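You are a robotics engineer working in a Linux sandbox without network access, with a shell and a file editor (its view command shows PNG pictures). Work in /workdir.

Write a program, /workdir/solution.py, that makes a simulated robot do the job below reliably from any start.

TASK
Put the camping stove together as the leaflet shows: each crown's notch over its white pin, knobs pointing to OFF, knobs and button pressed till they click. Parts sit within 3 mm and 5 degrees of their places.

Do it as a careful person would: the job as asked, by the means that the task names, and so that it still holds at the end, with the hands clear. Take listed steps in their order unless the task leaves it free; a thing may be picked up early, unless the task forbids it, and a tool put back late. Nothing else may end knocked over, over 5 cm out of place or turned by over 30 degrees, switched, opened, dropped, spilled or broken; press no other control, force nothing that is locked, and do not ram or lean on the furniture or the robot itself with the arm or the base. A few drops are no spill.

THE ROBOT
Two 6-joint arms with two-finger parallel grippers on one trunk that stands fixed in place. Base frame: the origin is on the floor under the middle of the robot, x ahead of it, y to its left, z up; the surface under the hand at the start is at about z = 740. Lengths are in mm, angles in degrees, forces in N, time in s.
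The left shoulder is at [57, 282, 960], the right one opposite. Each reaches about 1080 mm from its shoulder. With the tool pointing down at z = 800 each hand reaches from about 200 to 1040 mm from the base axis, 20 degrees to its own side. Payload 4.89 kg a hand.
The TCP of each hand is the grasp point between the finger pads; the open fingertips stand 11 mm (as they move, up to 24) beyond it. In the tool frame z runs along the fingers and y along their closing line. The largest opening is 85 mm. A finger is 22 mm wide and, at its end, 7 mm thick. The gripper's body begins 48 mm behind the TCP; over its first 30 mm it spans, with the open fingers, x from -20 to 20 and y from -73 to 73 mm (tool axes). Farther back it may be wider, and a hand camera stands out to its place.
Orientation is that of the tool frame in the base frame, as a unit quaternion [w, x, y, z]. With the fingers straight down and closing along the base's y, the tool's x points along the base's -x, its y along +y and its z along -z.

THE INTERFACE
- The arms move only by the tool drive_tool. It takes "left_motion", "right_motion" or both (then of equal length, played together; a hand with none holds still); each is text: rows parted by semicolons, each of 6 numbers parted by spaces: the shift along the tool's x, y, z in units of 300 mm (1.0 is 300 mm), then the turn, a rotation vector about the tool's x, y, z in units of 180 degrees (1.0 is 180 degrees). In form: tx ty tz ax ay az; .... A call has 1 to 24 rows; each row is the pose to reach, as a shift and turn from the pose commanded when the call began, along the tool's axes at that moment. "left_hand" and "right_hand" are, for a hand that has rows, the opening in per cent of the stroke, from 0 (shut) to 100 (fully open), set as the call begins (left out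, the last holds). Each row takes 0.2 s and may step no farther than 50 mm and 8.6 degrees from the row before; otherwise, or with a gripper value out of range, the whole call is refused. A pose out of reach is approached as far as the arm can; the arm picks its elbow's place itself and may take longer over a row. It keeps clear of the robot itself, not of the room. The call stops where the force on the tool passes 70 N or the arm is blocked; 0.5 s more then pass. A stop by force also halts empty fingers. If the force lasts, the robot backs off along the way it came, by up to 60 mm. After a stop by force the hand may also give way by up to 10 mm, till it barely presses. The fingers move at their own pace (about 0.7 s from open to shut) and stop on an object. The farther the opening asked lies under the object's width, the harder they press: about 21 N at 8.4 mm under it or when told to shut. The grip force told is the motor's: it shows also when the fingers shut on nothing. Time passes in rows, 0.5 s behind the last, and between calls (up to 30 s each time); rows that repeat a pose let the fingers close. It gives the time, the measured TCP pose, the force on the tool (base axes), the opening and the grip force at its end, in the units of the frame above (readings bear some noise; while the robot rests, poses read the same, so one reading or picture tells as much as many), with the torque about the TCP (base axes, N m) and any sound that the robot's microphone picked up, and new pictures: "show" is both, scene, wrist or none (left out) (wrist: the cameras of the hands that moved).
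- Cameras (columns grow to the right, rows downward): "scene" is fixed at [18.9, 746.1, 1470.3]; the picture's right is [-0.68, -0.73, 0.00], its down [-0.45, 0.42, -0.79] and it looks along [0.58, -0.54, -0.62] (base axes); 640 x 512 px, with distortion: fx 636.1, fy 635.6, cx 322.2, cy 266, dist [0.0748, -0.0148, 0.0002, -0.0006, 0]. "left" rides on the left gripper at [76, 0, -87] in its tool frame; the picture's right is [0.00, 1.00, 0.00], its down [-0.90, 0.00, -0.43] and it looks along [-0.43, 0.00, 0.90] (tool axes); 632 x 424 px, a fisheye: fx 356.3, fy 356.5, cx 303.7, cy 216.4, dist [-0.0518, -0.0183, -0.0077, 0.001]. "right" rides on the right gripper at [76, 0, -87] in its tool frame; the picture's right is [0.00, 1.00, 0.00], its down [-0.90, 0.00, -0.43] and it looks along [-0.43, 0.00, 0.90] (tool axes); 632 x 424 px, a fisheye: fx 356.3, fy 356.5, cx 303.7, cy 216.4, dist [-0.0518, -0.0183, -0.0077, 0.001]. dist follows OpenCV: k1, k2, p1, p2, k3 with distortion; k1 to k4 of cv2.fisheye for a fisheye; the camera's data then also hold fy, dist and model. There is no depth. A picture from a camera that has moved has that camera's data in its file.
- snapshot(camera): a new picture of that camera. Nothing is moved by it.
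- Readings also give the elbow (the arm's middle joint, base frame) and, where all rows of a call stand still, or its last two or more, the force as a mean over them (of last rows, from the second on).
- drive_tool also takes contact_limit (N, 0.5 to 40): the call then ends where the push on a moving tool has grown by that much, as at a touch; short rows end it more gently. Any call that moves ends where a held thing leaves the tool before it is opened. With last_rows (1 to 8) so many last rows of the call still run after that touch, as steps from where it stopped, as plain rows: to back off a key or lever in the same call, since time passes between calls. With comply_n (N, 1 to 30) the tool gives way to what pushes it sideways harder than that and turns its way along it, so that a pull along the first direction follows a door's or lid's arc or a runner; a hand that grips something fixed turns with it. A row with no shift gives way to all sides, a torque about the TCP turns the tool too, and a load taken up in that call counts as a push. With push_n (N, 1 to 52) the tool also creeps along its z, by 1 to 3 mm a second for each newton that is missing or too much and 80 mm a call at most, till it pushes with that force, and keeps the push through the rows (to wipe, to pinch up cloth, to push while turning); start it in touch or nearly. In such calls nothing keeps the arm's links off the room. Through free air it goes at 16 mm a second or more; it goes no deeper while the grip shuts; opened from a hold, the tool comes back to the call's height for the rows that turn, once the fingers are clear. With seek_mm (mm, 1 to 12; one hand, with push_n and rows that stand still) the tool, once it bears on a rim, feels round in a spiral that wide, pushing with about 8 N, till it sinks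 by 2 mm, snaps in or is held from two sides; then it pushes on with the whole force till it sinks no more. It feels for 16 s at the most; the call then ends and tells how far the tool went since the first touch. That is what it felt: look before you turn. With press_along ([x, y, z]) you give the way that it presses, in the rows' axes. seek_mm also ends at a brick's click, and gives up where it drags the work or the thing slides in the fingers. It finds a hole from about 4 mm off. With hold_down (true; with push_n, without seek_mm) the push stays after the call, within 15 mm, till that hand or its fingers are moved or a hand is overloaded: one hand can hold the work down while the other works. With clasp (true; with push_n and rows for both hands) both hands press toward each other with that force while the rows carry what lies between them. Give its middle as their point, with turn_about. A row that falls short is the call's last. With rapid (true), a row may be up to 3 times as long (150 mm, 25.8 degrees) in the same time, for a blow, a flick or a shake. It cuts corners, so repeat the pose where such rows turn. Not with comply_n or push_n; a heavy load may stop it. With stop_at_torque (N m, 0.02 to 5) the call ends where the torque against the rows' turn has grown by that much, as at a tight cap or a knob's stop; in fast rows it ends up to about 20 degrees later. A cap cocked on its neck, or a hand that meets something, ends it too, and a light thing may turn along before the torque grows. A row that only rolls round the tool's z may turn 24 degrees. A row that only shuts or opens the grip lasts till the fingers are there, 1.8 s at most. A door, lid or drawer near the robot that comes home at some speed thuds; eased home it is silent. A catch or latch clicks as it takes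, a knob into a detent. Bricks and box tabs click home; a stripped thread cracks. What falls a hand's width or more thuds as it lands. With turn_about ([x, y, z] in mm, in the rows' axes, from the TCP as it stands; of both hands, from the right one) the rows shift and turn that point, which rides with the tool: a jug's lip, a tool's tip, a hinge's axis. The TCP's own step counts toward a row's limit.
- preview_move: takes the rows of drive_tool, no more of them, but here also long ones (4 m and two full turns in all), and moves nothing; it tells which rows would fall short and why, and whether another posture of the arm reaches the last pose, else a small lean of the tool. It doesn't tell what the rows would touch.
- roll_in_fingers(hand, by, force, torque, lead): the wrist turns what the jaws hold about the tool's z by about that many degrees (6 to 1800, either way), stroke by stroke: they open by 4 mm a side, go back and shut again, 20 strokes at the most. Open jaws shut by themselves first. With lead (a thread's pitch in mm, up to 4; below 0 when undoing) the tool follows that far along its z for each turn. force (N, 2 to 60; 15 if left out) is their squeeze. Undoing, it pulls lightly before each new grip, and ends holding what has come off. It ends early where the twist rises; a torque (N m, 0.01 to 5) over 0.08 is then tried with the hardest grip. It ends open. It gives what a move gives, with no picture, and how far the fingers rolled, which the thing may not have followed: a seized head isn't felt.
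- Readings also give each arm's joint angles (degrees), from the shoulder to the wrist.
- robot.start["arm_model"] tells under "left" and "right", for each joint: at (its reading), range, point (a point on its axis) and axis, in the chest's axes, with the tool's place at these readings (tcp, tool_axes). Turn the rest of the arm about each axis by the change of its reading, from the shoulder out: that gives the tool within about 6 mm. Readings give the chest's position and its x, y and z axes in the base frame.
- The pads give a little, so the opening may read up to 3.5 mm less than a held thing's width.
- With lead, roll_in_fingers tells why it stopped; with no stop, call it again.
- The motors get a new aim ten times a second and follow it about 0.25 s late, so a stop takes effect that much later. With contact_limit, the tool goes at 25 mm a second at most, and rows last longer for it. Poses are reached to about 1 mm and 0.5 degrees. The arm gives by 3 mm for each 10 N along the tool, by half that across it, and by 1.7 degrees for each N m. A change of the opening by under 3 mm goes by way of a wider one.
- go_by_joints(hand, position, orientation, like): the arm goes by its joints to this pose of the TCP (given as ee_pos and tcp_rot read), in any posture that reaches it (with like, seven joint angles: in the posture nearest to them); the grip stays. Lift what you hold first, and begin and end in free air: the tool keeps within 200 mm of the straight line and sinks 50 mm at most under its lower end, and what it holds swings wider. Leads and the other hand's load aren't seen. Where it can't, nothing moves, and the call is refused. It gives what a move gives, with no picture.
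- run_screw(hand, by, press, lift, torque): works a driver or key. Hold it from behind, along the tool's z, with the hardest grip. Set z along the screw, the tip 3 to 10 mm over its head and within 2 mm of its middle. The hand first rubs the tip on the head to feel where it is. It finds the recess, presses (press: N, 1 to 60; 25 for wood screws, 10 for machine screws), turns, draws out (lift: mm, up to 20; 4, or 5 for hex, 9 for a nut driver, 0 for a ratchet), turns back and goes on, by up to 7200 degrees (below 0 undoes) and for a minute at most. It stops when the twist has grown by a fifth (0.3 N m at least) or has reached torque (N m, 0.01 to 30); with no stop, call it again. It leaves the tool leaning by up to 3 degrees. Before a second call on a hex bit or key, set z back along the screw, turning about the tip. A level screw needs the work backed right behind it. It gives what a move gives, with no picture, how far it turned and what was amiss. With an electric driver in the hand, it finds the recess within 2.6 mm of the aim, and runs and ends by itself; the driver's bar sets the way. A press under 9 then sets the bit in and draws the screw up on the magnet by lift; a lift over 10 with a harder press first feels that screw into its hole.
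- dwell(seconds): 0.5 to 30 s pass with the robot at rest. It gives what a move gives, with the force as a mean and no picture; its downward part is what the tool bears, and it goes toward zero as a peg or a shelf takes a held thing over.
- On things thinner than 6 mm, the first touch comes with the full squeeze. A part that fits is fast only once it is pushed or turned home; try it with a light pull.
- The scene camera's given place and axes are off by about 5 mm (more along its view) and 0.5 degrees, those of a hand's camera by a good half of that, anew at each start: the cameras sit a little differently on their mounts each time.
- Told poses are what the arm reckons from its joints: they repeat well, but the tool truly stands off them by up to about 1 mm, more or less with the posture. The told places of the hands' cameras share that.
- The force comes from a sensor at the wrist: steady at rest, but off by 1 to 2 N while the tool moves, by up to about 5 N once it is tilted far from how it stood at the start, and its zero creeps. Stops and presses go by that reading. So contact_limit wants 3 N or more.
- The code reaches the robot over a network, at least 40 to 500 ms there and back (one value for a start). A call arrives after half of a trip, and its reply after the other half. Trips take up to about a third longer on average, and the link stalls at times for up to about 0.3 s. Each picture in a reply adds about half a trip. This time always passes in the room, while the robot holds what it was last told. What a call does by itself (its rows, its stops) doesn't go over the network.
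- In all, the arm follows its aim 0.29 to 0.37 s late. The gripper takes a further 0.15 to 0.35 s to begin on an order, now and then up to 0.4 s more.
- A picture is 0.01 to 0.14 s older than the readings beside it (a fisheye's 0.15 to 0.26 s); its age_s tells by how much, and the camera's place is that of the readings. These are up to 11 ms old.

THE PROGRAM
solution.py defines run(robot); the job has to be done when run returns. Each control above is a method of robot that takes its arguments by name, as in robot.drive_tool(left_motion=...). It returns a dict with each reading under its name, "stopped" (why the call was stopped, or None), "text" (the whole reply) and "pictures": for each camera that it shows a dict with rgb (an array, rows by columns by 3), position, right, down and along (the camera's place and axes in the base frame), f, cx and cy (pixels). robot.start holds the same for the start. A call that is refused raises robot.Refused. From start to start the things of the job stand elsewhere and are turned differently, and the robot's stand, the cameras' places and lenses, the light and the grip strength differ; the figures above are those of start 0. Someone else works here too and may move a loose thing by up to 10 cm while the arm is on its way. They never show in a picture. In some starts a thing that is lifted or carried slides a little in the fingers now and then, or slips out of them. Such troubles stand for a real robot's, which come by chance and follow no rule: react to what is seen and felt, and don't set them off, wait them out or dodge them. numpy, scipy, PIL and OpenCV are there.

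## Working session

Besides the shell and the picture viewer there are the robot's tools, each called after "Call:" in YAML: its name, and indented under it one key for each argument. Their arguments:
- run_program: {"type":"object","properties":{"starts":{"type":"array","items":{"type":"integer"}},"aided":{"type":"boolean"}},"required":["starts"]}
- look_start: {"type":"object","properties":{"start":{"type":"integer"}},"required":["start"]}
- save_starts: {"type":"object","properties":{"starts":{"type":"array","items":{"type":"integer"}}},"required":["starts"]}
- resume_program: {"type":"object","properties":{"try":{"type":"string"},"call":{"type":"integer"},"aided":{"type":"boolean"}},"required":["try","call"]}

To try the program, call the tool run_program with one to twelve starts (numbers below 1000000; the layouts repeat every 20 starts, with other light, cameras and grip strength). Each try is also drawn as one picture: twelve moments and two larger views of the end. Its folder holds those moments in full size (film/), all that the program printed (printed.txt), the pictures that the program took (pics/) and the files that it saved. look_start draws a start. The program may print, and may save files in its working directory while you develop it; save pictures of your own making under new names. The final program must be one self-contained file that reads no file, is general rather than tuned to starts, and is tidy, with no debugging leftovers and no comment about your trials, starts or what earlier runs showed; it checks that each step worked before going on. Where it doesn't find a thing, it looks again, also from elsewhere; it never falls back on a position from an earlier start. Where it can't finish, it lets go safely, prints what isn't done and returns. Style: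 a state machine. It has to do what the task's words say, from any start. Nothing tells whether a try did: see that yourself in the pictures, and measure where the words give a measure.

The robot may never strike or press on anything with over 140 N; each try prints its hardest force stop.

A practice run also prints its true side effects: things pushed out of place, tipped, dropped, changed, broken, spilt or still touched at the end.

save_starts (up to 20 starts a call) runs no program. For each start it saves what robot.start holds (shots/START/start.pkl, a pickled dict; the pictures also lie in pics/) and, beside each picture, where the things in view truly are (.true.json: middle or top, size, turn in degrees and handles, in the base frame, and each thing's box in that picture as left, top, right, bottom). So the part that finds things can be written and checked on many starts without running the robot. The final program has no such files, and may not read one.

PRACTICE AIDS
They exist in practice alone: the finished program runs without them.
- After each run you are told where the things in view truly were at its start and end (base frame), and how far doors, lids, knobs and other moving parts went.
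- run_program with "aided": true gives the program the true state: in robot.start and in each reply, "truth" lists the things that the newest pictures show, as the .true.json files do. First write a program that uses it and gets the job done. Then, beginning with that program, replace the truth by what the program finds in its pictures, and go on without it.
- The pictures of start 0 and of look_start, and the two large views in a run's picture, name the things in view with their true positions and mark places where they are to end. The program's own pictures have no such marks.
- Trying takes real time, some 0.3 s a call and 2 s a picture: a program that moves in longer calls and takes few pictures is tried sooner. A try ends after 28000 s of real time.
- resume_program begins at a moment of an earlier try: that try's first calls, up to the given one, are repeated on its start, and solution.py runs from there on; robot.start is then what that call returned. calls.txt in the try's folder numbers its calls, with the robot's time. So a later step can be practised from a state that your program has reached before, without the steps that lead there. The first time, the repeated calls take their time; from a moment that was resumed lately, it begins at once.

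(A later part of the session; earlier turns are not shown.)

```bash
cd /workdir; cat dev/src/h_job.py; cat dev/z_harness.py
```

```text
# --------------------------------------------------------------------------
# The job
# --------------------------------------------------------------------------

LOOKOUTS = ((420, 130), (720, 130), (720, 450), (420, 450))     # x, and y towards the arm's own side
LOOKOUT_Z = 1080.0
LOOKOUT_YAWS = (0, 70, -70)
PARKING = (400, 540)
ENTRY = 26.0                # height over its seat at which a part is lined up
TOUCH = 5.0
PRESS_FORCE = 14.0
STIFFNESS = 2.4             # of the arm, in N per mm
MOST_TRIES = 8


class State(Enum):
    SURVEY = auto()
    CALIBRATE = auto()
    CHOOSE = auto()
    SEARCH = auto()
    APPROACH = auto()
    GRASP = auto()
    CARRY = auto()
    ALIGN = auto()
    SEAT = auto()
    PRESS = auto()
    SET_DOWN = auto()
    RELEASE = auto()
    CHECK = auto()
    REVIEW = auto()
    FINISH = auto()
    END = auto()


class Job:
    """The state machine: each state is the method of its name, and returns the next state."""

    def __init__(self, robot):
        self.robot, self.world = robot, World()
        self.arms = [Arm(robot, "left"), Arm(robot, "right")]
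        self.views = [arm.view for arm in self.arms]
        self.rounds = 0
        self.part = self.plan = None
        self.hold = None            # the held part's pose in the tool frame
        self.goal = None            # where it is being put
        self.shunned = set()        # (arm, grip) pairs that failed on this part
        self.misses = 0             # times that the held part didn't go in
        self.clicked = set()

    def run(self):
        state = State.SURVEY
        while state is not State.END:
            try:
                state = getattr(self, state.name.lower())()
            except self.robot.Refused as refusal:
                print(f"A move was refused: {refusal}")
                state = State.END if state is State.FINISH else State.FINISH
        undone = [part.name for part in self.world.parts if not part.done]
        print(f"Not done: {', '.join(undone)}." if undone else "The stove is put together.")

    # -- Moving and looking ------------------------------------------------

    @property
    def arm(self):
        return self.plan.arm

    def park(self, arm):
        place = tool_pose((PARKING[0], arm.outward * PARKING[1], LOOKOUT_Z))
        if gap_between(arm.tool, place) > 20:
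            arm.move(*plan_route(self.world, arm, place, round(arm.opening)), rest=1)

    def travel(self, arm, goal, opening=STROKE):
        """Takes an empty hand to a pose, the other one out of its way, and takes a picture."""
        self.park(self.arms[arm is self.arms[0]])
        route = plan_route(self.world, arm, goal, opening)
        return arm.move(*route, opening=opening, rest=3, look=True)

    def look_round(self):
        """Pictures of the whole table, each round from other sides than the last."""
        yaw, views = LOOKOUT_YAWS[self.rounds % len(LOOKOUT_YAWS)], []
        self.rounds += 1
        for arm, (x, y) in itertools.product(self.arms, LOOKOUTS):
            lookout = tool_pose((x, arm.outward * y, LOOKOUT_Z), arm.outward * yaw)
            if self.travel(arm, self.world.vantage(arm, lookout)):
                views.append(arm.view)
        return views

    def look_over(self, arm, point, height, rolls):
        """Pictures from over a point, with the hand turned by each of the rolls."""
        views = []
        for roll in rolls:
            lookout = tool_pose((*point[:2], height))
            lookout = tool_pose(lookout[:3, 3], arm.posture(lookout).heading + roll)
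            if self.travel(arm, self.world.vantage(arm, lookout)):
                views.append(arm.view)
        return views

    def nearest_arm(self, pose):
        return min(self.arms, key=lambda arm: np.linalg.norm(arm.shoulder - pose[:3, 3]))

    def held(self):
        return [] if self.hold is None else [(self.part.kind.model, self.arm.tool @ self.hold)]

    def holding(self):
        width = self.plan.grip.width
        return self.arm.opening > max(width / 2, width - 8)

    def stove_in(self, view, others=()):
        """The stove's pose as this view shows it; None if it isn't where it was."""
        others = [*others, *self.world.loose(self.part)]
        found = fit([view], self.world.assembly(), self.world.stove, others,
                    leeway((1.5, 1.5, 0.7, 0.1, 0.1, 0.3)), 3.0)
        return found.pose if found.support > 0.3 and found.count > 30 else None

    def refind_stove(self, arm):
        """Looks for the stove from above, also with a part in the hand. Tells whether it was found."""
        for roll in (0, 60, -60):
            lookout = tool_pose((*self.world.stove[:2, 3], LOOKOUT_Z))
            lookout = self.world.vantage(arm, tool_pose(lookout[:3, 3], arm.posture(lookout).heading + roll))
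            if arm.move(*plan_route(self.world, arm, lookout, round(arm.opening)), rest=3, look=True):
                stove = find_stove([arm.view], self.world.assembly(), self.held())
                if stove is not None:
                    self.world.move_stove(stove)
                    return True
        return False

    def lose_part(self):
        """Notes that the part fell from the hand."""
        self.part.pose, self.hold = self.arm.tool @ self.hold, None
        self.arm.move(raised(self.arm.tool, 30), rest=3)
        return State.SEARCH

    def ease_off(self):
        """Takes the push off the tool."""
        push = self.arm.force[2] - self.free_force[2]
        self.arm.move(raised(self.arm.tool, max(0, push - 1) / STIFFNESS), rest=1)

    def height_left(self):
        return (self.arm.tool @ self.hold)[2, 3] - self.goal[2, 3]

    # -- States ------------------------------------------------------------

    def survey(self):
        """Finds the stove, and the leaflet that stands near it."""
        self.views += self.look_round()
        if self.rounds == 1:
            for arm in self.arms:
                balance_colours(arm.camera, [view for view in self.views if view.camera is arm.camera])
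        self.world.stove = find_stove(self.views)
        if self.world.stove is not None:
            self.world.leaflet = find_leaflet(self.views, self.world.stove)
        if self.world.leaflet is None and self.rounds < len(LOOKOUT_YAWS):
            return State.SURVEY
        return State.FINISH if self.world.stove is None else State.CALIBRATE

    def calibrate(self):
        """Calibrates the cameras on the stove, then finds the parts."""
        middle = apply(self.world.stove, (-30, 0, 0))
        for arm in reversed(self.arms):
            self.views += self.look_over(arm, middle, CARRY_Z, (-90, 0, 90))
        self.world.stove = calibrate(self.views, self.world.stove)
        self.world.find(self.views, self.world.parts)
        self.world.pair_twins()
        self.world.map_room(self.views)
        return State.CHOOSE

    def choose(self):
        """Takes up the leaflet's next step, and plans how to hold and where to take its part."""
        part = next((part for part in self.world.parts if not part.done), None)
        if part is None:
            return State.REVIEW
        if part is not self.part:
            self.part, self.shunned = part, set()
        part.tries += 1
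        if part.tries > MOST_TRIES:
            return State.FINISH
        if part.pose is None:
            return State.SEARCH
        self.plan = plan_part(self.world, self.arms, part, self.shunned)
        return State.SEARCH if self.plan is None else State.APPROACH

    def search(self):
        """Looks for the part near where it was last seen, then all over the table."""
        part, last_seen = self.part, self.part.pose
        if last_seen is not None:
            views = self.look_over(self.nearest_arm(last_seen), last_seen[:3, 3], LOOKOUT_Z - 60, (-45, 45))
            self.world.find(views, [part], around(last_seen, 320))
        for _ in LOOKOUT_YAWS:
            if part.pose is None:
                self.world.find(self.look_round(), [other for other in self.world.parts if not other.done])
                self.world.pair_twins()
        self.shunned.clear()
        return State.FINISH if part.pose is None else State.CHOOSE

    def approach(self):
        """Brings the hand over the part, and makes sure of where the part is."""
        part, grip = self.part, self.plan.grip
        above = raised(levelled(part.pose) @ grip.tool, APPROACH)
        if not self.travel(self.arm, above, grip.opening) or gap_between(self.arm.tool, above) > 5:
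            self.shunned.add((self.arm, grip))
            return State.CHOOSE
        found = examine([self.arm.view], part.kind, part.pose, self.world.scene(part))
        if found.quality < CONVINCING:
            return State.SEARCH
        turned = wrapped(yaw_of(found.pose) - yaw_of(part.pose), part.kind.period or 360)
        moved = gap_between(found.pose, part.pose)
        part.pose = found.pose @ pose_at(yaw=yaw_of(part.pose) + turned - yaw_of(found.pose))
        return State.GRASP if moved < 8 and abs(turned) < 15 else State.CHOOSE

    def grasp(self):
        """Comes down gently, shuts the fingers and checks the width between them."""
        arm, part, grip = self.arm, self.part, self.plan.grip
        at_grip = levelled(part.pose) @ grip.tool
        arm.move(raised(at_grip, APPROACH - 15))
        arm.move(at_grip, shift=4, rest=2, contact_limit=TOUCH)
        if arm.tool[2, 3] < at_grip[2, 3] + 3:
            arm.move(opening=0, rest=4)
            if abs(arm.opening - grip.width) < 2.5:
                self.hold, self.misses = inverse(grip.tool), 0
                return State.CARRY
            arm.move(opening=grip.opening, rest=4)
        arm.move(raised(at_grip, APPROACH))
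        return State.SEARCH

    def carry(self):
        """Lifts the part and takes it over its goal."""
        arm, plan = self.arm, self.plan
        self.goal = self.world.stove @ plan.goal if plan.seating else plan.goal
        above = raised(self.goal @ inverse(self.hold), APPROACH)
        if arm.tool[2, 3] < (self.part.pose @ plan.grip.tool)[2, 3] + 10:
            arm.move(raised(arm.tool, APPROACH), shift=15)
        if self.holding() and not arm.stopped:
            load = (self.part.kind.model, self.hold)
            route = plan_route(self.world, arm, above, plan.grip.width, load, [self.part])
            arm.move(*route, shift=30, rest=3, look=plan.seating)
        if arm.stopped:
            arm.move(rest=4, look=True)
        if not self.holding():
            return self.lose_part()
        if gap_between(arm.tool, above) > 5:
            self.misses += 1
            return State.CARRY if self.misses < 3 else State.FINISH
        return State.ALIGN if plan.seating else State.SET_DOWN

    def align(self):
        """Lines the part up over its seat, by how one picture shows both."""
        arm, part, grip = self.arm, self.part, self.plan.grip
        for _ in range(5):
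            found = find_hold(arm.view, part.kind, grip, self.hold, self.world.scene(part))
            if found.quality < CONVINCING:
                return self.put_back()
            self.hold = inverse(arm.tool) @ found.pose
            slid = step_between(np.eye(4), self.hold @ grip.tool)
            if np.linalg.norm(slid[:3]) > 9 or np.linalg.norm(slid[3:]) > 12:
                return self.put_back()
            stove = self.stove_in(arm.view, self.held())
            if stove is None:
                self.misses += 1
                return State.CARRY if self.misses < 4 and self.refind_stove(arm) else self.put_back()
            self.goal = stove @ self.plan.goal
            if not part.kind.period and self.height_left() < ENTRY + 5:
                self.goal = self.goal @ pose_at(yaw=yaw_of(found.pose) - yaw_of(self.goal))
            step = step_between(found.pose, raised(self.goal, ENTRY))
            if np.linalg.norm(step[:2]) < 1.5 and abs(step[2]) < 5 and np.linalg.norm(step[3:]) < 2.5:
                break
            arm.move(raised(self.goal @ inverse(self.hold), ENTRY), shift=12, rest=3, look=True)
            if not self.holding() or arm.stopped:
                arm.move(rest=4, look=True)
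                if not self.holding():
                    return self.lose_part()
        return State.SEAT

    def put_back(self):
        """Changes the plan so that the part goes back to where it lay, to be gripped anew."""
        self.plan = Plan(self.arm, self.plan.grip, levelled(self.part.pose), False, 0.0)
        self.misses = 0
        return State.CARRY

    def seat(self):
        """Lowers the part till it bears, and feels for the seat if it stands on a rim."""
        arm, seated = self.arm, self.goal @ inverse(self.hold)
        arm.move(raised(seated, ENTRY - 3), rest=2)
        self.free_force, arm.clicks = arm.force, 0
        arm.move(raised(seated, -4), shift=2, contact_limit=TOUCH)
        arm.move(rest=2)
        if not self.holding():
            return self.lose_part()
        if self.part.kind.clicks:
            return State.PRESS
        return State.RELEASE if self.height_left() < 2.5 else self.try_again()

    def try_again(self):
        self.misses += 1
        if self.misses > 3:
            return State.RELEASE
        self.arm.move(raised(self.goal @ inverse(self.hold), ENTRY + 10), shift=8, rest=3, look=True)
        return State.ALIGN

    def press(self):
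        """Presses a knob or the button home, till it has clicked."""
        arm = self.arm
        for _ in range(12):
            push = arm.force[2] - self.free_force[2]
            if push > PRESS_FORCE or (arm.clicks and push > TOUCH):
                break
            arm.move(raised(arm.tool, -2), shift=1, rest=3)
        if arm.clicks:
            self.clicked.add(self.part)
            return State.RELEASE
        self.ease_off()
        return self.try_again()

    def set_down(self):
        """Puts the part on the table."""
        self.free_force = self.arm.force
        self.arm.move(raised(self.goal @ inverse(self.hold), -8), shift=3, contact_limit=TOUCH)
        self.arm.move(rest=2)
        return State.RELEASE

    def release(self):
        """Lets go, and rises clear of the part."""
        self.ease_off()
        self.part.pose, self.hold = self.arm.tool @ self.hold, None
        self.arm.move(opening=round(self.plan.grip.width + RELEASE_GAP), rest=4)
        self.arm.move(raised(self.arm.tool, APPROACH), shift=15, rest=3, look=True)
        return State.CHECK

    def check(self):
        """Looks at how the part has come to rest."""
        part, view = self.part, self.arm.view
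        pose = self.goal if self.plan.seating else pose_at((*part.pose[:2, 3], self.goal[2, 3]), yaw_of(part.pose))
        found = self.inspect([view], part, pose)
        if found.quality < CONVINCING:
            return State.SEARCH
        stove = self.stove_in(view, [(part.kind.model, found.pose)]) if self.plan.seating else None
        part.pose = found.pose if stove is None else self.world.stove @ inverse(stove) @ found.pose
        part.done = self.in_place(part)
        return State.CHOOSE

    def inspect(self, views, part, pose):
        """Fits a part that should rest at this pose."""
        others = self.world.scene(part)
        prior = leeway((3, 3, 2, 3, 3, 5 if part.kind.period else 0.01))
        return fit_part(views, part.kind, pose, others, prior, 3.0)

    def in_place(self, part):
        off = inverse(part.seat(self.world.stove)) @ part.pose
        return (np.hypot(*off[:2, 3]) < 2.6 and abs(off[2, 3]) < 2.6 and tilt_of(off) < 4.5
                and (not part.kind.period or abs(wrapped(yaw_of(off), part.kind.period)) < 4)
                and (not part.kind.clicks or part in self.clicked))

    def review(self):
        """A last look at the whole stove."""
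        return State.FINISH

    def finish(self):
        """Puts down what is still held, and takes the hands away."""
        if self.hold is not None:
            self.arm.move(raised(self.arm.tool, TABLE_Z - self.arm.tool[2, 3]), shift=5, contact_limit=TOUCH)
            self.arm.move(opening=round(self.plan.grip.width + RELEASE_GAP), rest=4)
            self.arm.move(raised(self.arm.tool, APPROACH), shift=15)
            self.hold = None
        for arm in self.arms:
            self.park(arm)
        return State.END


def run(robot):
    Job(robot).run()


# ---- development harness ----
import pickle, time, traceback
_LOG=open('log.txt','w'); _SHOTS=[]; _CTX={'state':'','truth':{}, 'n':0,'job':None}
np.set_printoptions(precision=1,suppress=True,linewidth=220)
def log(*a): print(*a,file=_LOG,flush=True)
_NAMES={'drip dish':'drip dish','pan support':'pan support','large burner crown':'large crown','small burner crown':'small crown','large burner cover':'large cover','small burner cover':'small cover','stove knob':'knob','igniter button':'igniter button','camping stove':'stove'}
def _tr(name,pose,period=360):
    ts=[t for t in _CTX['last'] if _NAMES.get(t['name'])==name]
    if not ts or pose is None: return '-'
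    t=min(ts,key=lambda t:np.linalg.norm(np.array(t['centre'][:2])-pose[:2,3]))
    if name=='stove': q=pose_at((*t['centre'][:2],802),t['yaw']+90)@pose_at((-10,0,0))
    else: q=pose_at((*t['centre'][:2],t['foot_top_z'][0]),t['yaw']+90)
    return 'err%s yaw %.1f tilt %.1f/%s'%(pose[:3,3]-q[:3,3],wrapped(yaw_of(pose)-yaw_of(q),period) if period else 0,tilt_of(pose),t['tilt'])
def _f(f): return 'sup %.2f q %.2f n %d'%(f.support,f.quality,f.count)
class _Spy:
    def __init__(s,r): s.r=r; s.start=r.start; s.Refused=r.Refused; _CTX['last']=r.start.get('truth') or []; s.keep(r.start)
    def keep(s,rep):
        for side,p in (rep.get('pictures') or {}).items():
            if side=='scene': continue
            j=_CTX['job']
            _SHOTS.append(dict(call=_CTX['n'],side=side,state=_CTX['state'],tcp=np.array(rep[side+'_ee_pos']),quat=np.array(rep[side+'_tcp_rot']),opening=rep[side+'_opening'],truth=rep.get('truth'),
                **{k:p[k] for k in('f','fy','cx','cy','dist')}))
            _CTX['last']=rep.get('truth') or []
    def drive_tool(s,**k):
        rep=s.r.drive_tool(**k); _CTX['n']+=1; s.keep(rep)
        side='left' if 'left_motion' in k else 'right'
        extra=[l[:110] for l in rep['text'].split('\n') if not l.startswith(('left','right','chest','clock'))]
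        log('   #%d t%.0f'%(_CTX['n'],rep['clock']),side[0],'rows',k[side+'_motion'].count(';')+1,{a:b for a,b in k.items() if 'motion' not in a} or '',np.array(rep[side+'_ee_pos']),'F',np.array(rep.get(side+'_mean force') or rep[side+'_ft_force']),'op',rep[side+'_opening'],extra or '')
        return rep
_examine,_find_hold,_calibrate=examine,find_hold,calibrate
def examine(views,kind,pose,others):
    f=_examine(views,kind,pose,others)
    if len(views)==1 or f.quality>.22: log('      examine',kind.name,f.pose[:3,3],_f(f),_tr(kind.name,f.pose,kind.period) if len(views)==1 else '')
    return f
def find_hold(view,kind,grip,hold,others):
    f=_find_hold(view,kind,grip,hold,others); log('      hold',_f(f),'slid',step_between(np.eye(4),inverse(view.tool)@f.pose@grip.tool),_tr(kind.name,f.pose,kind.period)); return f
def calibrate(views,stove):
    s=_calibrate(views,stove); log('      stove',s[:3,3],'%.2f'%yaw_of(s),_tr('stove',s),*[np.round(step_between(NOMINAL_MOUNT,a.camera.mount)*[1,1,1,10,10,10],1) for a in _CTX['job'].arms]); return s
_fit=fit
def fit(views,model,pose,others,prior,doubt):
    f=_fit(views,model,pose,others,prior,doubt); _CTX['fit']=f; return f
class _Job(Job):
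    def stove_in(s,view,others=()):
        r=Job.stove_in(s,view,others); f=_CTX['fit']; log('      stove_in',_f(f),step_between(s.world.stove,f.pose),_tr('stove',f.pose)); return r
    def try_again(s): log('      MISS left %.1f'%s.height_left(),s.arm.force-s.free_force); return Job.try_again(s)
    def ease_off(s): log('      left %.1f'%s.height_left(),s.arm.force-s.free_force); return Job.ease_off(s)
    def put_back(s): log('      PUT BACK'); return Job.put_back(s)
    def lose_part(s): log('      LOST'); return Job.lose_part(s)
    def inspect(s,views,part,pose):
        f=Job.inspect(s,views,part,pose); log('      inspect',part.name,_f(f),step_between(pose,f.pose),_tr(part.kind.name,f.pose,part.kind.period)); return f
_STATES=[]
def _wrap(name):
    m=getattr(Job,name)
    def w(s):
        _CTX['state']=name; t=time.process_time()
        log(name.upper(),s.part.name if s.part else '')
        _STATES.append((_CTX['n'],name,copy.deepcopy(dict(stove=s.world.stove,leaflet=s.world.leaflet,parts=[(p.pose,p.done) for p in s.world.parts],part=s.part and s.part.name,hold=s.hold,goal=s.goal,
            cams=[(a.camera.mount,a.camera.wood) for a in s.arms],plan=s.plan and (s.plan.arm.side,s.part.kind.grips.index(s.plan.grip) if s.plan.grip in s.part.kind.grips else None,s.plan.goal,s.plan.seating)))))
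        r=m(s)
        if name=='choose' and r is State.APPROACH: log('      plan',s.plan.arm.side,'pitch',s.plan.grip.pitch,'w',s.plan.grip.width,'seating',s.plan.seating,'cost %.1f'%s.plan.cost,s.part.pose[:3,3])
        if time.process_time()-t>3: log('      cpu %.0f'%(time.process_time()-t))
        _CTX.setdefault('seq',[]).append(name)
        return r
    setattr(_Job,name,w)
for _s in State:
    if _s is not State.END: _wrap(_s.name.lower())
def run(robot):
    j=_Job(_Spy(robot)); _CTX['job']=j
    try: j.run()
    except Exception: log(traceback.format_exc()); print(traceback.format_exc()[-400:])
    finally: pickle.dump((_SHOTS,_STATES),open('meta.pkl','wb'))
    q=_CTX['seq']; print('calls',_CTX['n'],{k:q.count(k) for k in('search','approach','grasp','align','set_down')})
```

```bash
cd /workdir; cat dev/lib.py dev/sub.py dev/sm.py dev/pl.sh dev/u2.py dev/u4.py
```

```text
import glob,pickle,json,sys,time
for _f in sorted(glob.glob('/workdir/dev/src/[a-y]_*.py')):
    exec(compile(open(_f).read(),_f,'exec'),globals())
np.set_printoptions(precision=2,suppress=True,linewidth=200)
def qpose(p,q): return pose_at(p,rotation=Rotation.from_quat([q[1],q[2],q[3],q[0]]).as_matrix())
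def tile(ims,cols,out,maxw=1900):
    h=max(i.shape[0] for i in ims);w=max(i.shape[1] for i in ims)
    ims=[cv2.copyMakeBorder(np.ascontiguousarray(i),0,h-i.shape[0],0,w-i.shape[1],0) for i in ims]
    while len(ims)%cols: ims.append(ims[0]*0)
    m=np.vstack([np.hstack(ims[i:i+cols]) for i in range(0,len(ims),cols)])
    if m.shape[1]>maxw: m=cv2.resize(m,None,fx=maxw/m.shape[1],fy=maxw/m.shape[1],interpolation=cv2.INTER_AREA)
    cv2.imwrite(out,m)
def draw(view,items,sc=2,crop=None,text='',size=None):
    """items: (model,pose,others)"""
    im=cv2.resize(np.clip(view.rgb[...,::-1]*(150/np.percentile(view.rgb,80)),0,255).astype(np.uint8),None,fx=sc,fy=sc,interpolation=cv2.INTER_CUBIC)
    px=[]
    for model,pose,others in items:
        o=Outline(view,model,pose,([] if model is view.hand[0] else [view.hand])+others)
        if not len(o): continue
        off,st=o.measure(1.5); px.append(o.pixels)
        for u,a,b in zip((o.pixels+.5)*sc-.5,off,st):
            cv2.circle(im,tuple(np.round(u).astype(int)),1,(0,255,0) if b>.05 and abs(a)<1 else (255,0,255),-1)
    if crop is not None and px:
        p=px[0]; lo=np.maximum(p.min(0)-crop,0).astype(int)*sc; hi=(p.max(0)+crop).astype(int)*sc
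        im=im[lo[1]:hi[1],lo[0]:hi[0]]
    im=np.ascontiguousarray(im[::-1,::-1])
    if size: k=size/max(im.shape[:2]); im=cv2.resize(im,None,fx=k,fy=k,interpolation=cv2.INTER_AREA)
    cv2.putText(im,text,(3,13),0,.45,(0,255,255),1)
    return im
def rundir(start):
    return sorted(glob.glob(f'/workdir/runs/*_start{start}'))[-1]
def load(start,d=None):
    S=pickle.load(open((d or rundir(start))+'/shots.pkl','rb'))
    cams={'left':Camera(),'right':Camera()}
    V=[]
    for p in S:
        v=View(p,cams[p['side']],qpose(p['tcp'],p['quat']),p['opening']); v.p=p; V.append(v)
    return V,cams
def sdir(start): return f'/workdir/runs/{"007" if start<30 else "008"}_start{start}'
def truths(V):
    seen={}
    for v in V:
        for t in v.p['truth'] or []: seen[(t['name'],round(t['centre'][0]/30),round(t['centre'][1]/30))]=t
    out=[]
    for t in seen.values():
        if not any(o['name']==t['name'] and np.linalg.norm(np.subtract(o['centre'],t['centre']))<5 for o in out): out.append(t)
    return out
def raw(v): return np.ascontiguousarray(v.p['rgb'][::-1,::-1,::-1])
NAMES={'drip dish':'drip dish','pan support':'pan support','large burner crown':'large crown','small burner crown':'small crown','large burner cover':'large cover','small burner cover':'small cover','stove knob':'knob','igniter button':'igniter button'}
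def true_pose(t):
    if t['name']=='camping stove': return pose_at((*t['centre'][:2],802),t['yaw']+90)@pose_at((-10,0,0))
    if t['name']=='stove leaflet': return pose_at((*t['centre'][:2],740),t['yaw']+90)@pose_at((-96.5,0,0))
    return pose_at((*t['centre'][:2],t['foot_top_z'][0]),t['yaw']+90)
def err(P,Q,period=360):
    d=step_between(Q,P); return '(%.1f %.1f %.1f y%.0f)'%(*d[:3],wrapped(yaw_of(P)-yaw_of(Q),period) if period else 0)

def loadrun(d):
    """views of a harness run, with the cameras as calibrated"""
    shots,states=pickle.load(open(d+'/meta.pkl','rb'))
    cams={k:Camera(m,w) for k,(m,w) in zip(('left','right'),states[-1][2]['cams'])}
    V=[]
    files={k:sorted(glob.glob(d+'/pics/*_%s.png'%k),key=lambda f:int(f.split('/')[-1].split('_')[0])) for k in cams}
    for p in shots:
        p['file']=files[p['side']].pop(0); p['rgb']=cv2.imread(p['file'])[...,::-1]
        v=View(p,cams[p['side']],qpose(p['tcp'],p['quat']),p['opening']); v.p=p; V.append(v)
        v.st=[s for s in states if s[0]<p['call'] or s is states[0]][-1][2]
    return V,cams,states
KIND={k.name:k for _,k,_ in LEAFLET_STEPS}; PKIND={n:k for n,k,_ in LEAFLET_STEPS}
def tposes(v,name): return [true_pose(t) for t in v.p['truth'] if NAMES.get(t['name'],t['name'])==name]
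def tscene(v,skip=None):
    out=[]
    for t in v.p['truth']:
        n=NAMES.get(t['name'],t['name']); P=true_pose(t)
        m=STOVE if n=='camping stove' else KIND[n].model if n in KIND else None
        if m is not None and not (skip is not None and m is skip[0] and np.allclose(P,skip[1])): out.append((m,P))
    return out+[(TABLE,TABLE_POSE)]
def sub(p,a,b):
    p=p if '/' in p else '/workdir/dev/src/'+p
    s=open(p).read(); assert s.count(a)==1,(p,s.count(a),a); open(p,'w').write(s.replace(a,b))
import sys,glob,re
AB=dict(CHOOSE='',APPROACH='a',GRASP='g',CARRY='c',ALIGN='l',SEAT='s',PRESS='p',RELEASE='r',CHECK='k',SEARCH='?',SET_DOWN='d',REVIEW='R',FINISH='F',SURVEY='S',CALIBRATE='C',RIGHT='T',TOPPLE='T')
for pat in sys.argv[1:]:
  for d in sorted(glob.glob('/workdir/runs/'+pat)):
    seq={}; cur=None; order=[]
    for l in open(d+'/log.txt'):
        if l[0].isupper() and l.split()[0].isupper():
            st=l.split()[0]; name=l[len(st):].strip()
            if st=='CHOOSE': continue
            cur=name; seq.setdefault(cur,''); seq[cur]+=AB.get(st,'<'+st+'>')
        elif 'MISS' in l: seq[cur]+='(M%s)'%l.split()[2]
        elif 'PUT BACK' in l: seq[cur]+='(B)'
        elif 'LOST' in l: seq[cur]+='(LOST)'
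        elif 'Traceback' in l: seq[cur]+='(CRASH)'
        elif l.startswith('   #') and 'stopped' in l and 'as much as was asked' not in l: seq[cur]+='(STOP%s)'%l.split()[0]
        elif l.startswith('   #') and 'heard' in l and 'snap' not in l: seq[cur]+='(%s)'%re.search(r"heard: [^']*",l).group(0)
    print(d.split('/')[-1],'; '.join('%s: %s'%(k,v) for k,v in seq.items() if v.rstrip('RF') not in('agclsrk','agclsprk','SC')))
#!/bin/bash
# pl.sh run "part name" [calls]  : the log lines of one part
awk -v n="$2" '/^[A-Z_]+ /{s=$1; p=(substr($0,length($1)+2)==n); if(p&&s!="CHOOSE")printf "%s\n",s; next} p' /workdir/runs/$1/log.txt | { if [ -z "$3" ]; then grep -v '^   #'; else cat; fi; } | sed -e 's/stopped in row \([0-9]*\).*as was asked.*/touch@\1/' -e 's/  */ /g' -e 's/\.[0-9]\{6,\}//g' | awk '/^[A-Z_]+$/{pre=pre $0 " "; next}{print pre $0; pre=""}END{print pre}' | cut -c1-190
from lib import *
# u2.py run part state[,state] ... : crops with the current model at the true pose
ims=[]
for spec in sys.argv[1:]:
    d,part,states,*n=spec.split(':'); n=int(n[0]) if n else 99
    V,c,S=loadrun('/workdir/runs/'+d); k=PKIND[part]
    for v in [v for v in V if v.st['part']==part and v.p['state'] in states.split(',')][:n]:
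        ts=[t for t in v.p['truth'] if NAMES.get(t['name'])==k.name]
        t=min(ts,key=lambda t:gap_between(true_pose(t),v.tool)); u=v.project(np.array(t['centre'],float)); r=int(1.7*k.radius*356/np.linalg.norm(v.eye[:3,3]-t['centre']))+8
        im=cv2.getRectSubPix(np.clip(v.p['rgb'][...,::-1]*(150/np.percentile(v.rgb,80)),0,255).astype(np.uint8),(2*r,2*r),tuple(u))[::-1,::-1]
        im=cv2.resize(im,(380,380),interpolation=cv2.INTER_CUBIC); cv2.putText(im,'%s %s #%d t%d z%.0f'%(d[4:],v.p['state'],v.p['call'],t['tilt'],t['foot_top_z'][0]),(3,13),0,.45,(0,255,255),1); ims.append(im)
tile(ims,5,'m.png')
from pm import *
V=allviews(['010*'])
def edge_scores(views,model,poses,others):
    out=np.zeros(len(poses))
    for v in views:
        for i,P in enumerate(poses):
            o=Outline(v,model,P,[v.hand,*others])
            if len(o)>5: st=o.measure(2.5)[1]; out[i]+=(st/(st+.12)-.3).sum()
    return out
for name in sys.argv[1].split(','):
    k=KIND[name]; res=[]
    S=[(v,Q) for v,Q in samples(V,name,520,900) if Q[2,3]<750][:50]
    for v,Q in S:
        oth=tscene(v,(k.model,Q)); f=fit([v],k.model,Q@pose_at(yaw=77),oth,leeway((8,8,.7,.2,.2,.01)),4.)
        if f.count<60: continue
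        poses=[f.pose@pose_at(yaw=y) for y in np.arange(0,k.period,k.period/45)]
        t=time.time(); a=agreement([v],k.model,poses,oth); t1=time.time(); e=edge_scores([v],k.model,poses,oth); t2=time.time()
        er=np.abs([wrapped(yaw_of(p)-yaw_of(Q),k.period) for p in poses]); z=lambda x:(x-x.mean())/x.std()
        res.append((np.linalg.norm(Q[:3,3]-v.eye[:3,3]),er[a.argmax()],er[e.argmax()],er[(z(a)+z(e)).argmax()]))
        for c in('rgb','log','slopes','likeness'): v.__dict__.pop(c,None)
    r=np.array(res); near=r[:,0]<260
    print(name,'near',near.sum(),(r[near,1:]>12).sum(0),'far',(~near).sum(),(r[~near,1:]>12).sum(0),'%.2f %.2f'%(t1-t,t2-t1))
```

View /workdir/start0/pics/000_scene.png

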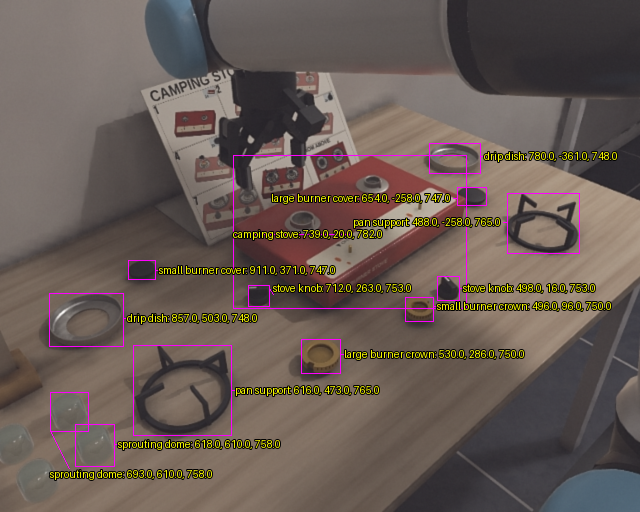

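```bash
cd /workdir; python3 dev/sm.py '009*' '010*'; for r in 010_start21 010_start22 010_start25 010_start26 010_start28; do echo == $r; bash dev/pl.sh $r "igniter button" | head -40; done
```

```text
009_start20 left drip dish: agclsrkagclsrkagclsrkagclsrkagclsrkagclsrkagclcdrkagclsrkF
009_start3 left drip dish: agclsrkagclsrk; large crown: agclslsrk; large cover: agclslsrk; left knob: ag?ag?a?ag?a?ag?a?a?F
010_start21 left drip dish: ag?agclsrk; left knob: agclsprkagc(heard: pop)lsprk; right knob: ?agclsprk
010_start22 left pan support: a?agclsrk; igniter button: agclsp(M0.3)lsp(M0.1)lsp(M-0.0)lsp(M-0.1)rkagc(heard: pop)l(B)cdrkagc(heard: pop)l(B)cdrkagc(heard: pop)l(B)cdrkagcl(B)cdrkagc(heard: pop)l(B)cdrkagc(heard: pop)lsprkRF
010_start24 left pan support: agc(STOP#107)(LOST)?agclsrk; left knob: agclsprkagc(heard: pop)lsprkagc(heard: pop)lsprkagc(heard: pop)lsprkagc(heard: pop)lsprkagc(heard: pop)lsprkagc(heard: pop)lsprkagc(heard: pop)lsprkF
010_start25 right drip dish: a?agclsrk; right knob: agclsprkagc(heard: pop)lsprk
010_start26 large crown: agclsrkagclsrk; small crown: aaaaagclsrk; left pan support: ag?agclsrk; right pan support: agc(LOST)(STOP#153)?agclsrk; left knob: agclsprkagc(heard: pop)lsprk; right knob: agclsprkagc(heard: pop)lsprk
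010_start28 
== 010_start21
APPROACH  examine igniter button [ 637.5 -437.1 739.6] sup 1.00 q 0.84 n 64 err[-0.5 -0.1 -0.4] yaw 0.0 tilt 0.0/0
GRASP CARRY ALIGN  hold sup 1.00 q 0.42 n 38 slid [ 0.5 0.2 0.5 -0.2 -0.6 0. ] err[ 0.6 -0.1 -0.1] yaw 0.0 tilt 0.7/0
 stove_in sup 0.77 q 0.00 n 1190 [ 0. 0.1 0.3 0. -0.1 -0. ] err[-0.2 -0.1 0.6] yaw -0.1 tilt 0.1/0
 hold sup 1.00 q 0.42 n 38 slid [ 0.7 0.2 0.3 -0.2 -0.8 -0. ] err[ 0.9 -0.5 -0.7] yaw 0.0 tilt 0.5/1
 stove_in sup 0.75 q 0.00 n 1045 [ 0.1 0.4 0.3 0. -0.1 -0. ] err[-0.1 0.2 0.6] yaw -0.1 tilt 0.1/0
SEAT PRESS RELEASE  left -0.9 [ 1.3 -2. 5.6]
CHECK  inspect igniter button sup 1.00 q 0.90 n 63 [ 0.2 0. -0.9 0.4 -0.4 -0. ] err[ 0.1 0.1 -0.5] yaw 0.0 tilt 0.7/0
 stove_in sup 0.79 q 0.00 n 1196 [-0.1 0.2 0.1 -0. -0.1 -0.1] err[-0.3 0.1 0.4] yaw -0.2 tilt 0.1/0
REVIEW FINISH 
== 010_start22
APPROACH  examine igniter button [ 862.2 -128.4 739.4] sup 0.91 q 0.85 n 58 err[ 0.2 0.6 -0.6] yaw 0.0 tilt 0.0/0
GRASP CARRY ALIGN  hold sup 0.77 q 0.35 n 30 slid [ 4.2 0.1 3.5 0. -6.6 0. ] err[-0.7 0.1 2.8] yaw 0.0 tilt 6.6/4
 stove_in sup 0.75 q 0.00 n 1491 [-0.3 0.9 -0.4 -0.1 0.1 -0. ] err[ 0.1 0.4 -0.4] yaw -0.4 tilt 0.2/0
 hold sup 1.00 q 0.47 n 39 slid [ 5.1 0. 4.7 -0.1 -9.7 0. ] err[-1.1 0.3 1.9] yaw 0.0 tilt 3.0/3
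 stove_in sup 0.74 q 0.00 n 1192 [-0.4 0.9 0.3 0. 0.1 0. ] err[-0.1 0.4 0.3] yaw -0.3 tilt 0.1/0
 hold sup 0.97 q 0.45 n 38 slid [ 5.2 -0. 4.8 -0.3 -9.8 0. ] err[-0.6 -0.6 1.7] yaw 0.0 tilt 0.1/6
 stove_in sup 0.76 q 0.00 n 1192 [-0.4 1. -0.5 -0. 0.2 -0. ] err[-0.1 0.5 -0.5] yaw -0.3 tilt 0.2/0
 cpu 4
SEAT PRESS  left -0.0 [-3.8 -2.8 15.3]
 MISS left 0.3 [-2.1 -0.8 4.5]
ALIGN  hold sup 1.00 q 0.48 n 39 slid [ 5.2 0. 4.8 -0.2 -9.9 0. ] err[-0.6 -0.3 2.6] yaw 0.0 tilt 0.0/6
 stove_in sup 0.76 q 0.00 n 1271 [-0.5 1. -0.1 0. 0.2 -0. ] err[-0.1 0.5 -0.1] yaw -0.3 tilt 0.2/0
 hold sup 0.92 q 0.43 n 36 slid [ 5.2 -0. 4.8 -0.3 -9.9 0. ] err[-1.1 0.4 2.1] yaw 0.0 tilt 0.1/6
 stove_in sup 0.76 q 0.00 n 1203 [-0.6 1. -0.4 -0. 0.2 -0. ] err[-0.2 0.6 -0.4] yaw -0.3 tilt 0.2/0
SEAT PRESS  left -0.1 [-4.3 -5. 15.9]
 MISS left 0.1 [-2.6 -3.4 4.8]
ALIGN  hold sup 1.00 q 0.47 n 39 slid [ 5.1 0. 4.8 -0.2 -9.8 0. ] err[-1.5 -0.2 2.6] yaw 0.0 tilt 0.3/6
 stove_in sup 0.75 q 0.00 n 1256 [-0.4 0.9 -0.1 0. 0.2 -0. ] err[-0.1 0.5 -0.1] yaw -0.3 tilt 0.2/0
 hold sup 0.90 q 0.41 n 35 slid [ 5.1 -0. 4.8 -0.3 -9.9 0. ] err[-0.9 0.1 2.2] yaw 0.0 tilt 0.2/6
 stove_in sup 0.74 q 0.00 n 1180 [-0.2 0.9 -0.3 -0. 0.2 -0. ] err[ 0.2 0.5 -0.3] yaw -0.3 tilt 0.2/0
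SEAT PRESS  left -0.2 [-4.9 -5.1 17.4]
 MISS left -0.0 [-3.1 -2.5 5.8]
ALIGN  hold sup 1.00 q 0.48 n 39 slid [ 5.1 0. 4.8 -0.2 -9.7 0. ] err[-1.4 -0.1 2.1] yaw 0.0 tilt 0.4/6
 stove_in sup 0.75 q 0.00 n 1249 [-0.4 1. 0. 0.1 0.1 -0. ] err[-0. 0.6 0. ] yaw -0.3 tilt 0.1/0
 hold sup 1.00 q 0.46 n 39 slid [ 5.1 -0.1 4.8 -0.3 -9.8 0. ] err[-0.8 0.4 2.6] yaw 0.0 tilt 0.2/6
 stove_in sup 0.75 q 0.00 n 1212 [-0.1 1.1 -0.2 0. 0.1 -0. ] err[ 0.3 0.7 -0.2] yaw -0.3 tilt 0.1/0
SEAT PRESS  left -0.3 [-2.7 -3.1 15.2]
 MISS left -0.1 [-1.3 -1.2 4.8]
RELEASE  left -0.1 [-1.3 -1.2 4.8]
CHECK  inspect igniter button sup 0.95 q 0.84 n 59 [ 0.2 -0.2 -1.3 0.4 -0.7 0. ] err[-0.4 0.3 -0.3] yaw 0.0 tilt 0.7/0
 stove_in sup 0.74 q 0.00 n 1474 [-0.3 0.8 0.2 0.1 0.1 -0.1] err[0.1 0.3 0.2] yaw -0.4 tilt 0.1/0
 plan right pitch 0 w 21 seating True cost 0.0 [626.9 187.4 802.3]
APPROACH  examine igniter button [626.7 188.6 802.2] sup 0.98 q 0.83 n 63 err[-0.3 0.6 -0.8] yaw 0.0 tilt 0.7/0
GRASP CARRY ALIGN  hold sup 0.74 q 0.33 n 29 slid [ 0.4 0.1 -0. 0.1 -0.6 -0. ] err[-0.5 1.1 -0.4] yaw 0.0 tilt 0.4/0
 PUT BACK
CARRY SET_DOWN RELEASE  left 0.7 [ 0.2 -0.2 0.3]
CHECK  inspect igniter button sup 0.92 q 0.79 n 58 [ 0.1 -0.1 -0.3 0.2 0.5 -0. ] err[ 0.6 0.5 -2.1] yaw 0.0 tilt 0.5/0
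 plan right pitch 0 w 21 seating True cost 0.0 [626.6 188.5 801.9]
APPROACH  examine igniter button [626.6 188.5 801.9] sup 0.94 q 0.81 n 59 err[ 0.6 0.5 -2.1] yaw 0.0 tilt 0.5/0
GRASP CARRY ALIGN  hold sup 0.65 q 0.28 n 26 slid [-0.3 0.1 0. 0.1 0. -0. ] err[ 0.9 0.2 -1.3] yaw 0.0 tilt 0.3/0
== 010_start25
APPROACH  examine igniter button [935.9 -91. 739.3] sup 0.96 q 0.88 n 75 err[ 0.9 -1. -0.7] yaw 0.0 tilt 0.0/0
GRASP CARRY ALIGN  hold sup 0.98 q 0.49 n 48 slid [ 0.6 0.1 -0.7 0.1 -1.4 -0. ] err[ 1.3 -1. 1.1] yaw 0.0 tilt 1.1/0
 stove_in sup 0.77 q 0.00 n 1274 [ 0.8 0. 0.2 -0.1 0.1 -0.1] err[ 1. -1.3 0.4] yaw -0.4 tilt 0.1/0
 hold sup 1.00 q 0.49 n 49 slid [ 0.8 0.1 -0.7 0.2 -1.7 -0. ] err[ 1. -1.2 0.7] yaw 0.0 tilt 0.7/1
 stove_in sup 0.79 q 0.00 n 1039 [ 0.5 0.5 0.4 -0.1 0.1 -0.1] err[ 0.7 -0.9 0.5] yaw -0.3 tilt 0.1/0
SEAT PRESS RELEASE  left 0.0 [-1.5 -1.6 6.6]
CHECK  inspect igniter button sup 0.86 q 0.80 n 67 [ 0.2 -0.1 -1.1 0.8 0.1 0. ] err[ 0.9 -0.5 -0.6] yaw 0.0 tilt 0.7/0
 stove_in sup 0.77 q 0.00 n 1307 [ 0.7 0.2 0.1 -0.1 -0. -0. ] err[ 0.8 -1.1 0.3] yaw -0.3 tilt 0.1/0
REVIEW FINISH 
== 010_start26
APPROACH  examine igniter button [ 794.3 -284.5 739. ] sup 0.91 q 0.88 n 42 err[ 0.3 0.5 -1. ] yaw 0.0 tilt 0.0/0
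GRASP CARRY ALIGN  hold sup 0.95 q 0.50 n 35 slid [-0.6 -0. -0.6 -0.1 -0.1 -0. ] err[ 1.2 1.3 -1.5] yaw 0.0 tilt 0.6/3
 stove_in sup 0.72 q 0.00 n 1546 [ 0. 0.1 -0.2 0.1 0.2 -0. ] err[0.5 0.4 0.3] yaw 0.5 tilt 0.4/0
 hold sup 0.95 q 0.46 n 35 slid [-0.3 0. -0.6 -0.1 -0.7 -0. ] err[ 1.3 1.3 -1.2] yaw 0.0 tilt 0.5/3
 stove_in sup 0.73 q 0.00 n 1296 [ 0.2 0.3 0.5 -0. 0.2 -0. ] err[0.7 0.6 1.1] yaw 0.5 tilt 0.3/0
SEAT PRESS RELEASE  left -4.3 [1.3 1.6 6.1]
CHECK  inspect igniter button sup 0.97 q 0.81 n 60 [-0.2 -0.1 -1.7 0.5 -0.7 -0. ] err[ 0.1 0.3 -0.4] yaw 0.0 tilt 0.8/0
 stove_in sup 0.73 q 0.00 n 1547 [ 0.3 -0. -0.4 0. 0.2 0.1] err[0.7 0.3 0.2] yaw 0.6 tilt 0.3/0
REVIEW FINISH 
== 010_start28
APPROACH  examine igniter button [ 796.4 -160.9 739.2] sup 0.88 q 0.85 n 56 err[-0.6 0.1 -0.8] yaw 0.0 tilt 0.0/0
GRASP CARRY ALIGN  hold sup 0.95 q 0.44 n 35 slid [-0.3 0.1 -1.5 -0.1 0.3 -0. ] err[-0.1 -0.1 0.5] yaw 0.0 tilt 0.2/0
 stove_in sup 0.79 q 0.00 n 1453 [ 0.1 0.3 -0. -0.1 -0. -0.1] err[-0.4 0.2 -0.1] yaw -0.1 tilt 0.1/0
 hold sup 0.97 q 0.46 n 36 slid [-0.1 0.1 -0.6 -0.3 -1. -0. ] err[-0.1 0.9 -0.6] yaw 0.0 tilt 1.2/0
 stove_in sup 0.76 q 0.00 n 1072 [ 0.3 0.3 -0.3 -0. 0. 0. ] err[-0.2 0.3 -0.3] yaw 0.0 tilt 0.1/0
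SEAT PRESS RELEASE  left -0.6 [0.6 1.8 5.8]
CHECK  inspect igniter button sup 1.00 q 0.93 n 64 [ 0.2 0.1 -1.3 0.4 0.4 -0. ] err[-0. 0.3 -1.5] yaw 0.0 tilt 0.6/0
 stove_in sup 0.79 q 0.00 n 1552 [ 0.2 -0. -0.2 -0.1 -0. -0. ] err[-0.3 -0.1 -0.3] yaw -0.0 tilt 0.1/0
REVIEW FINISH 
```

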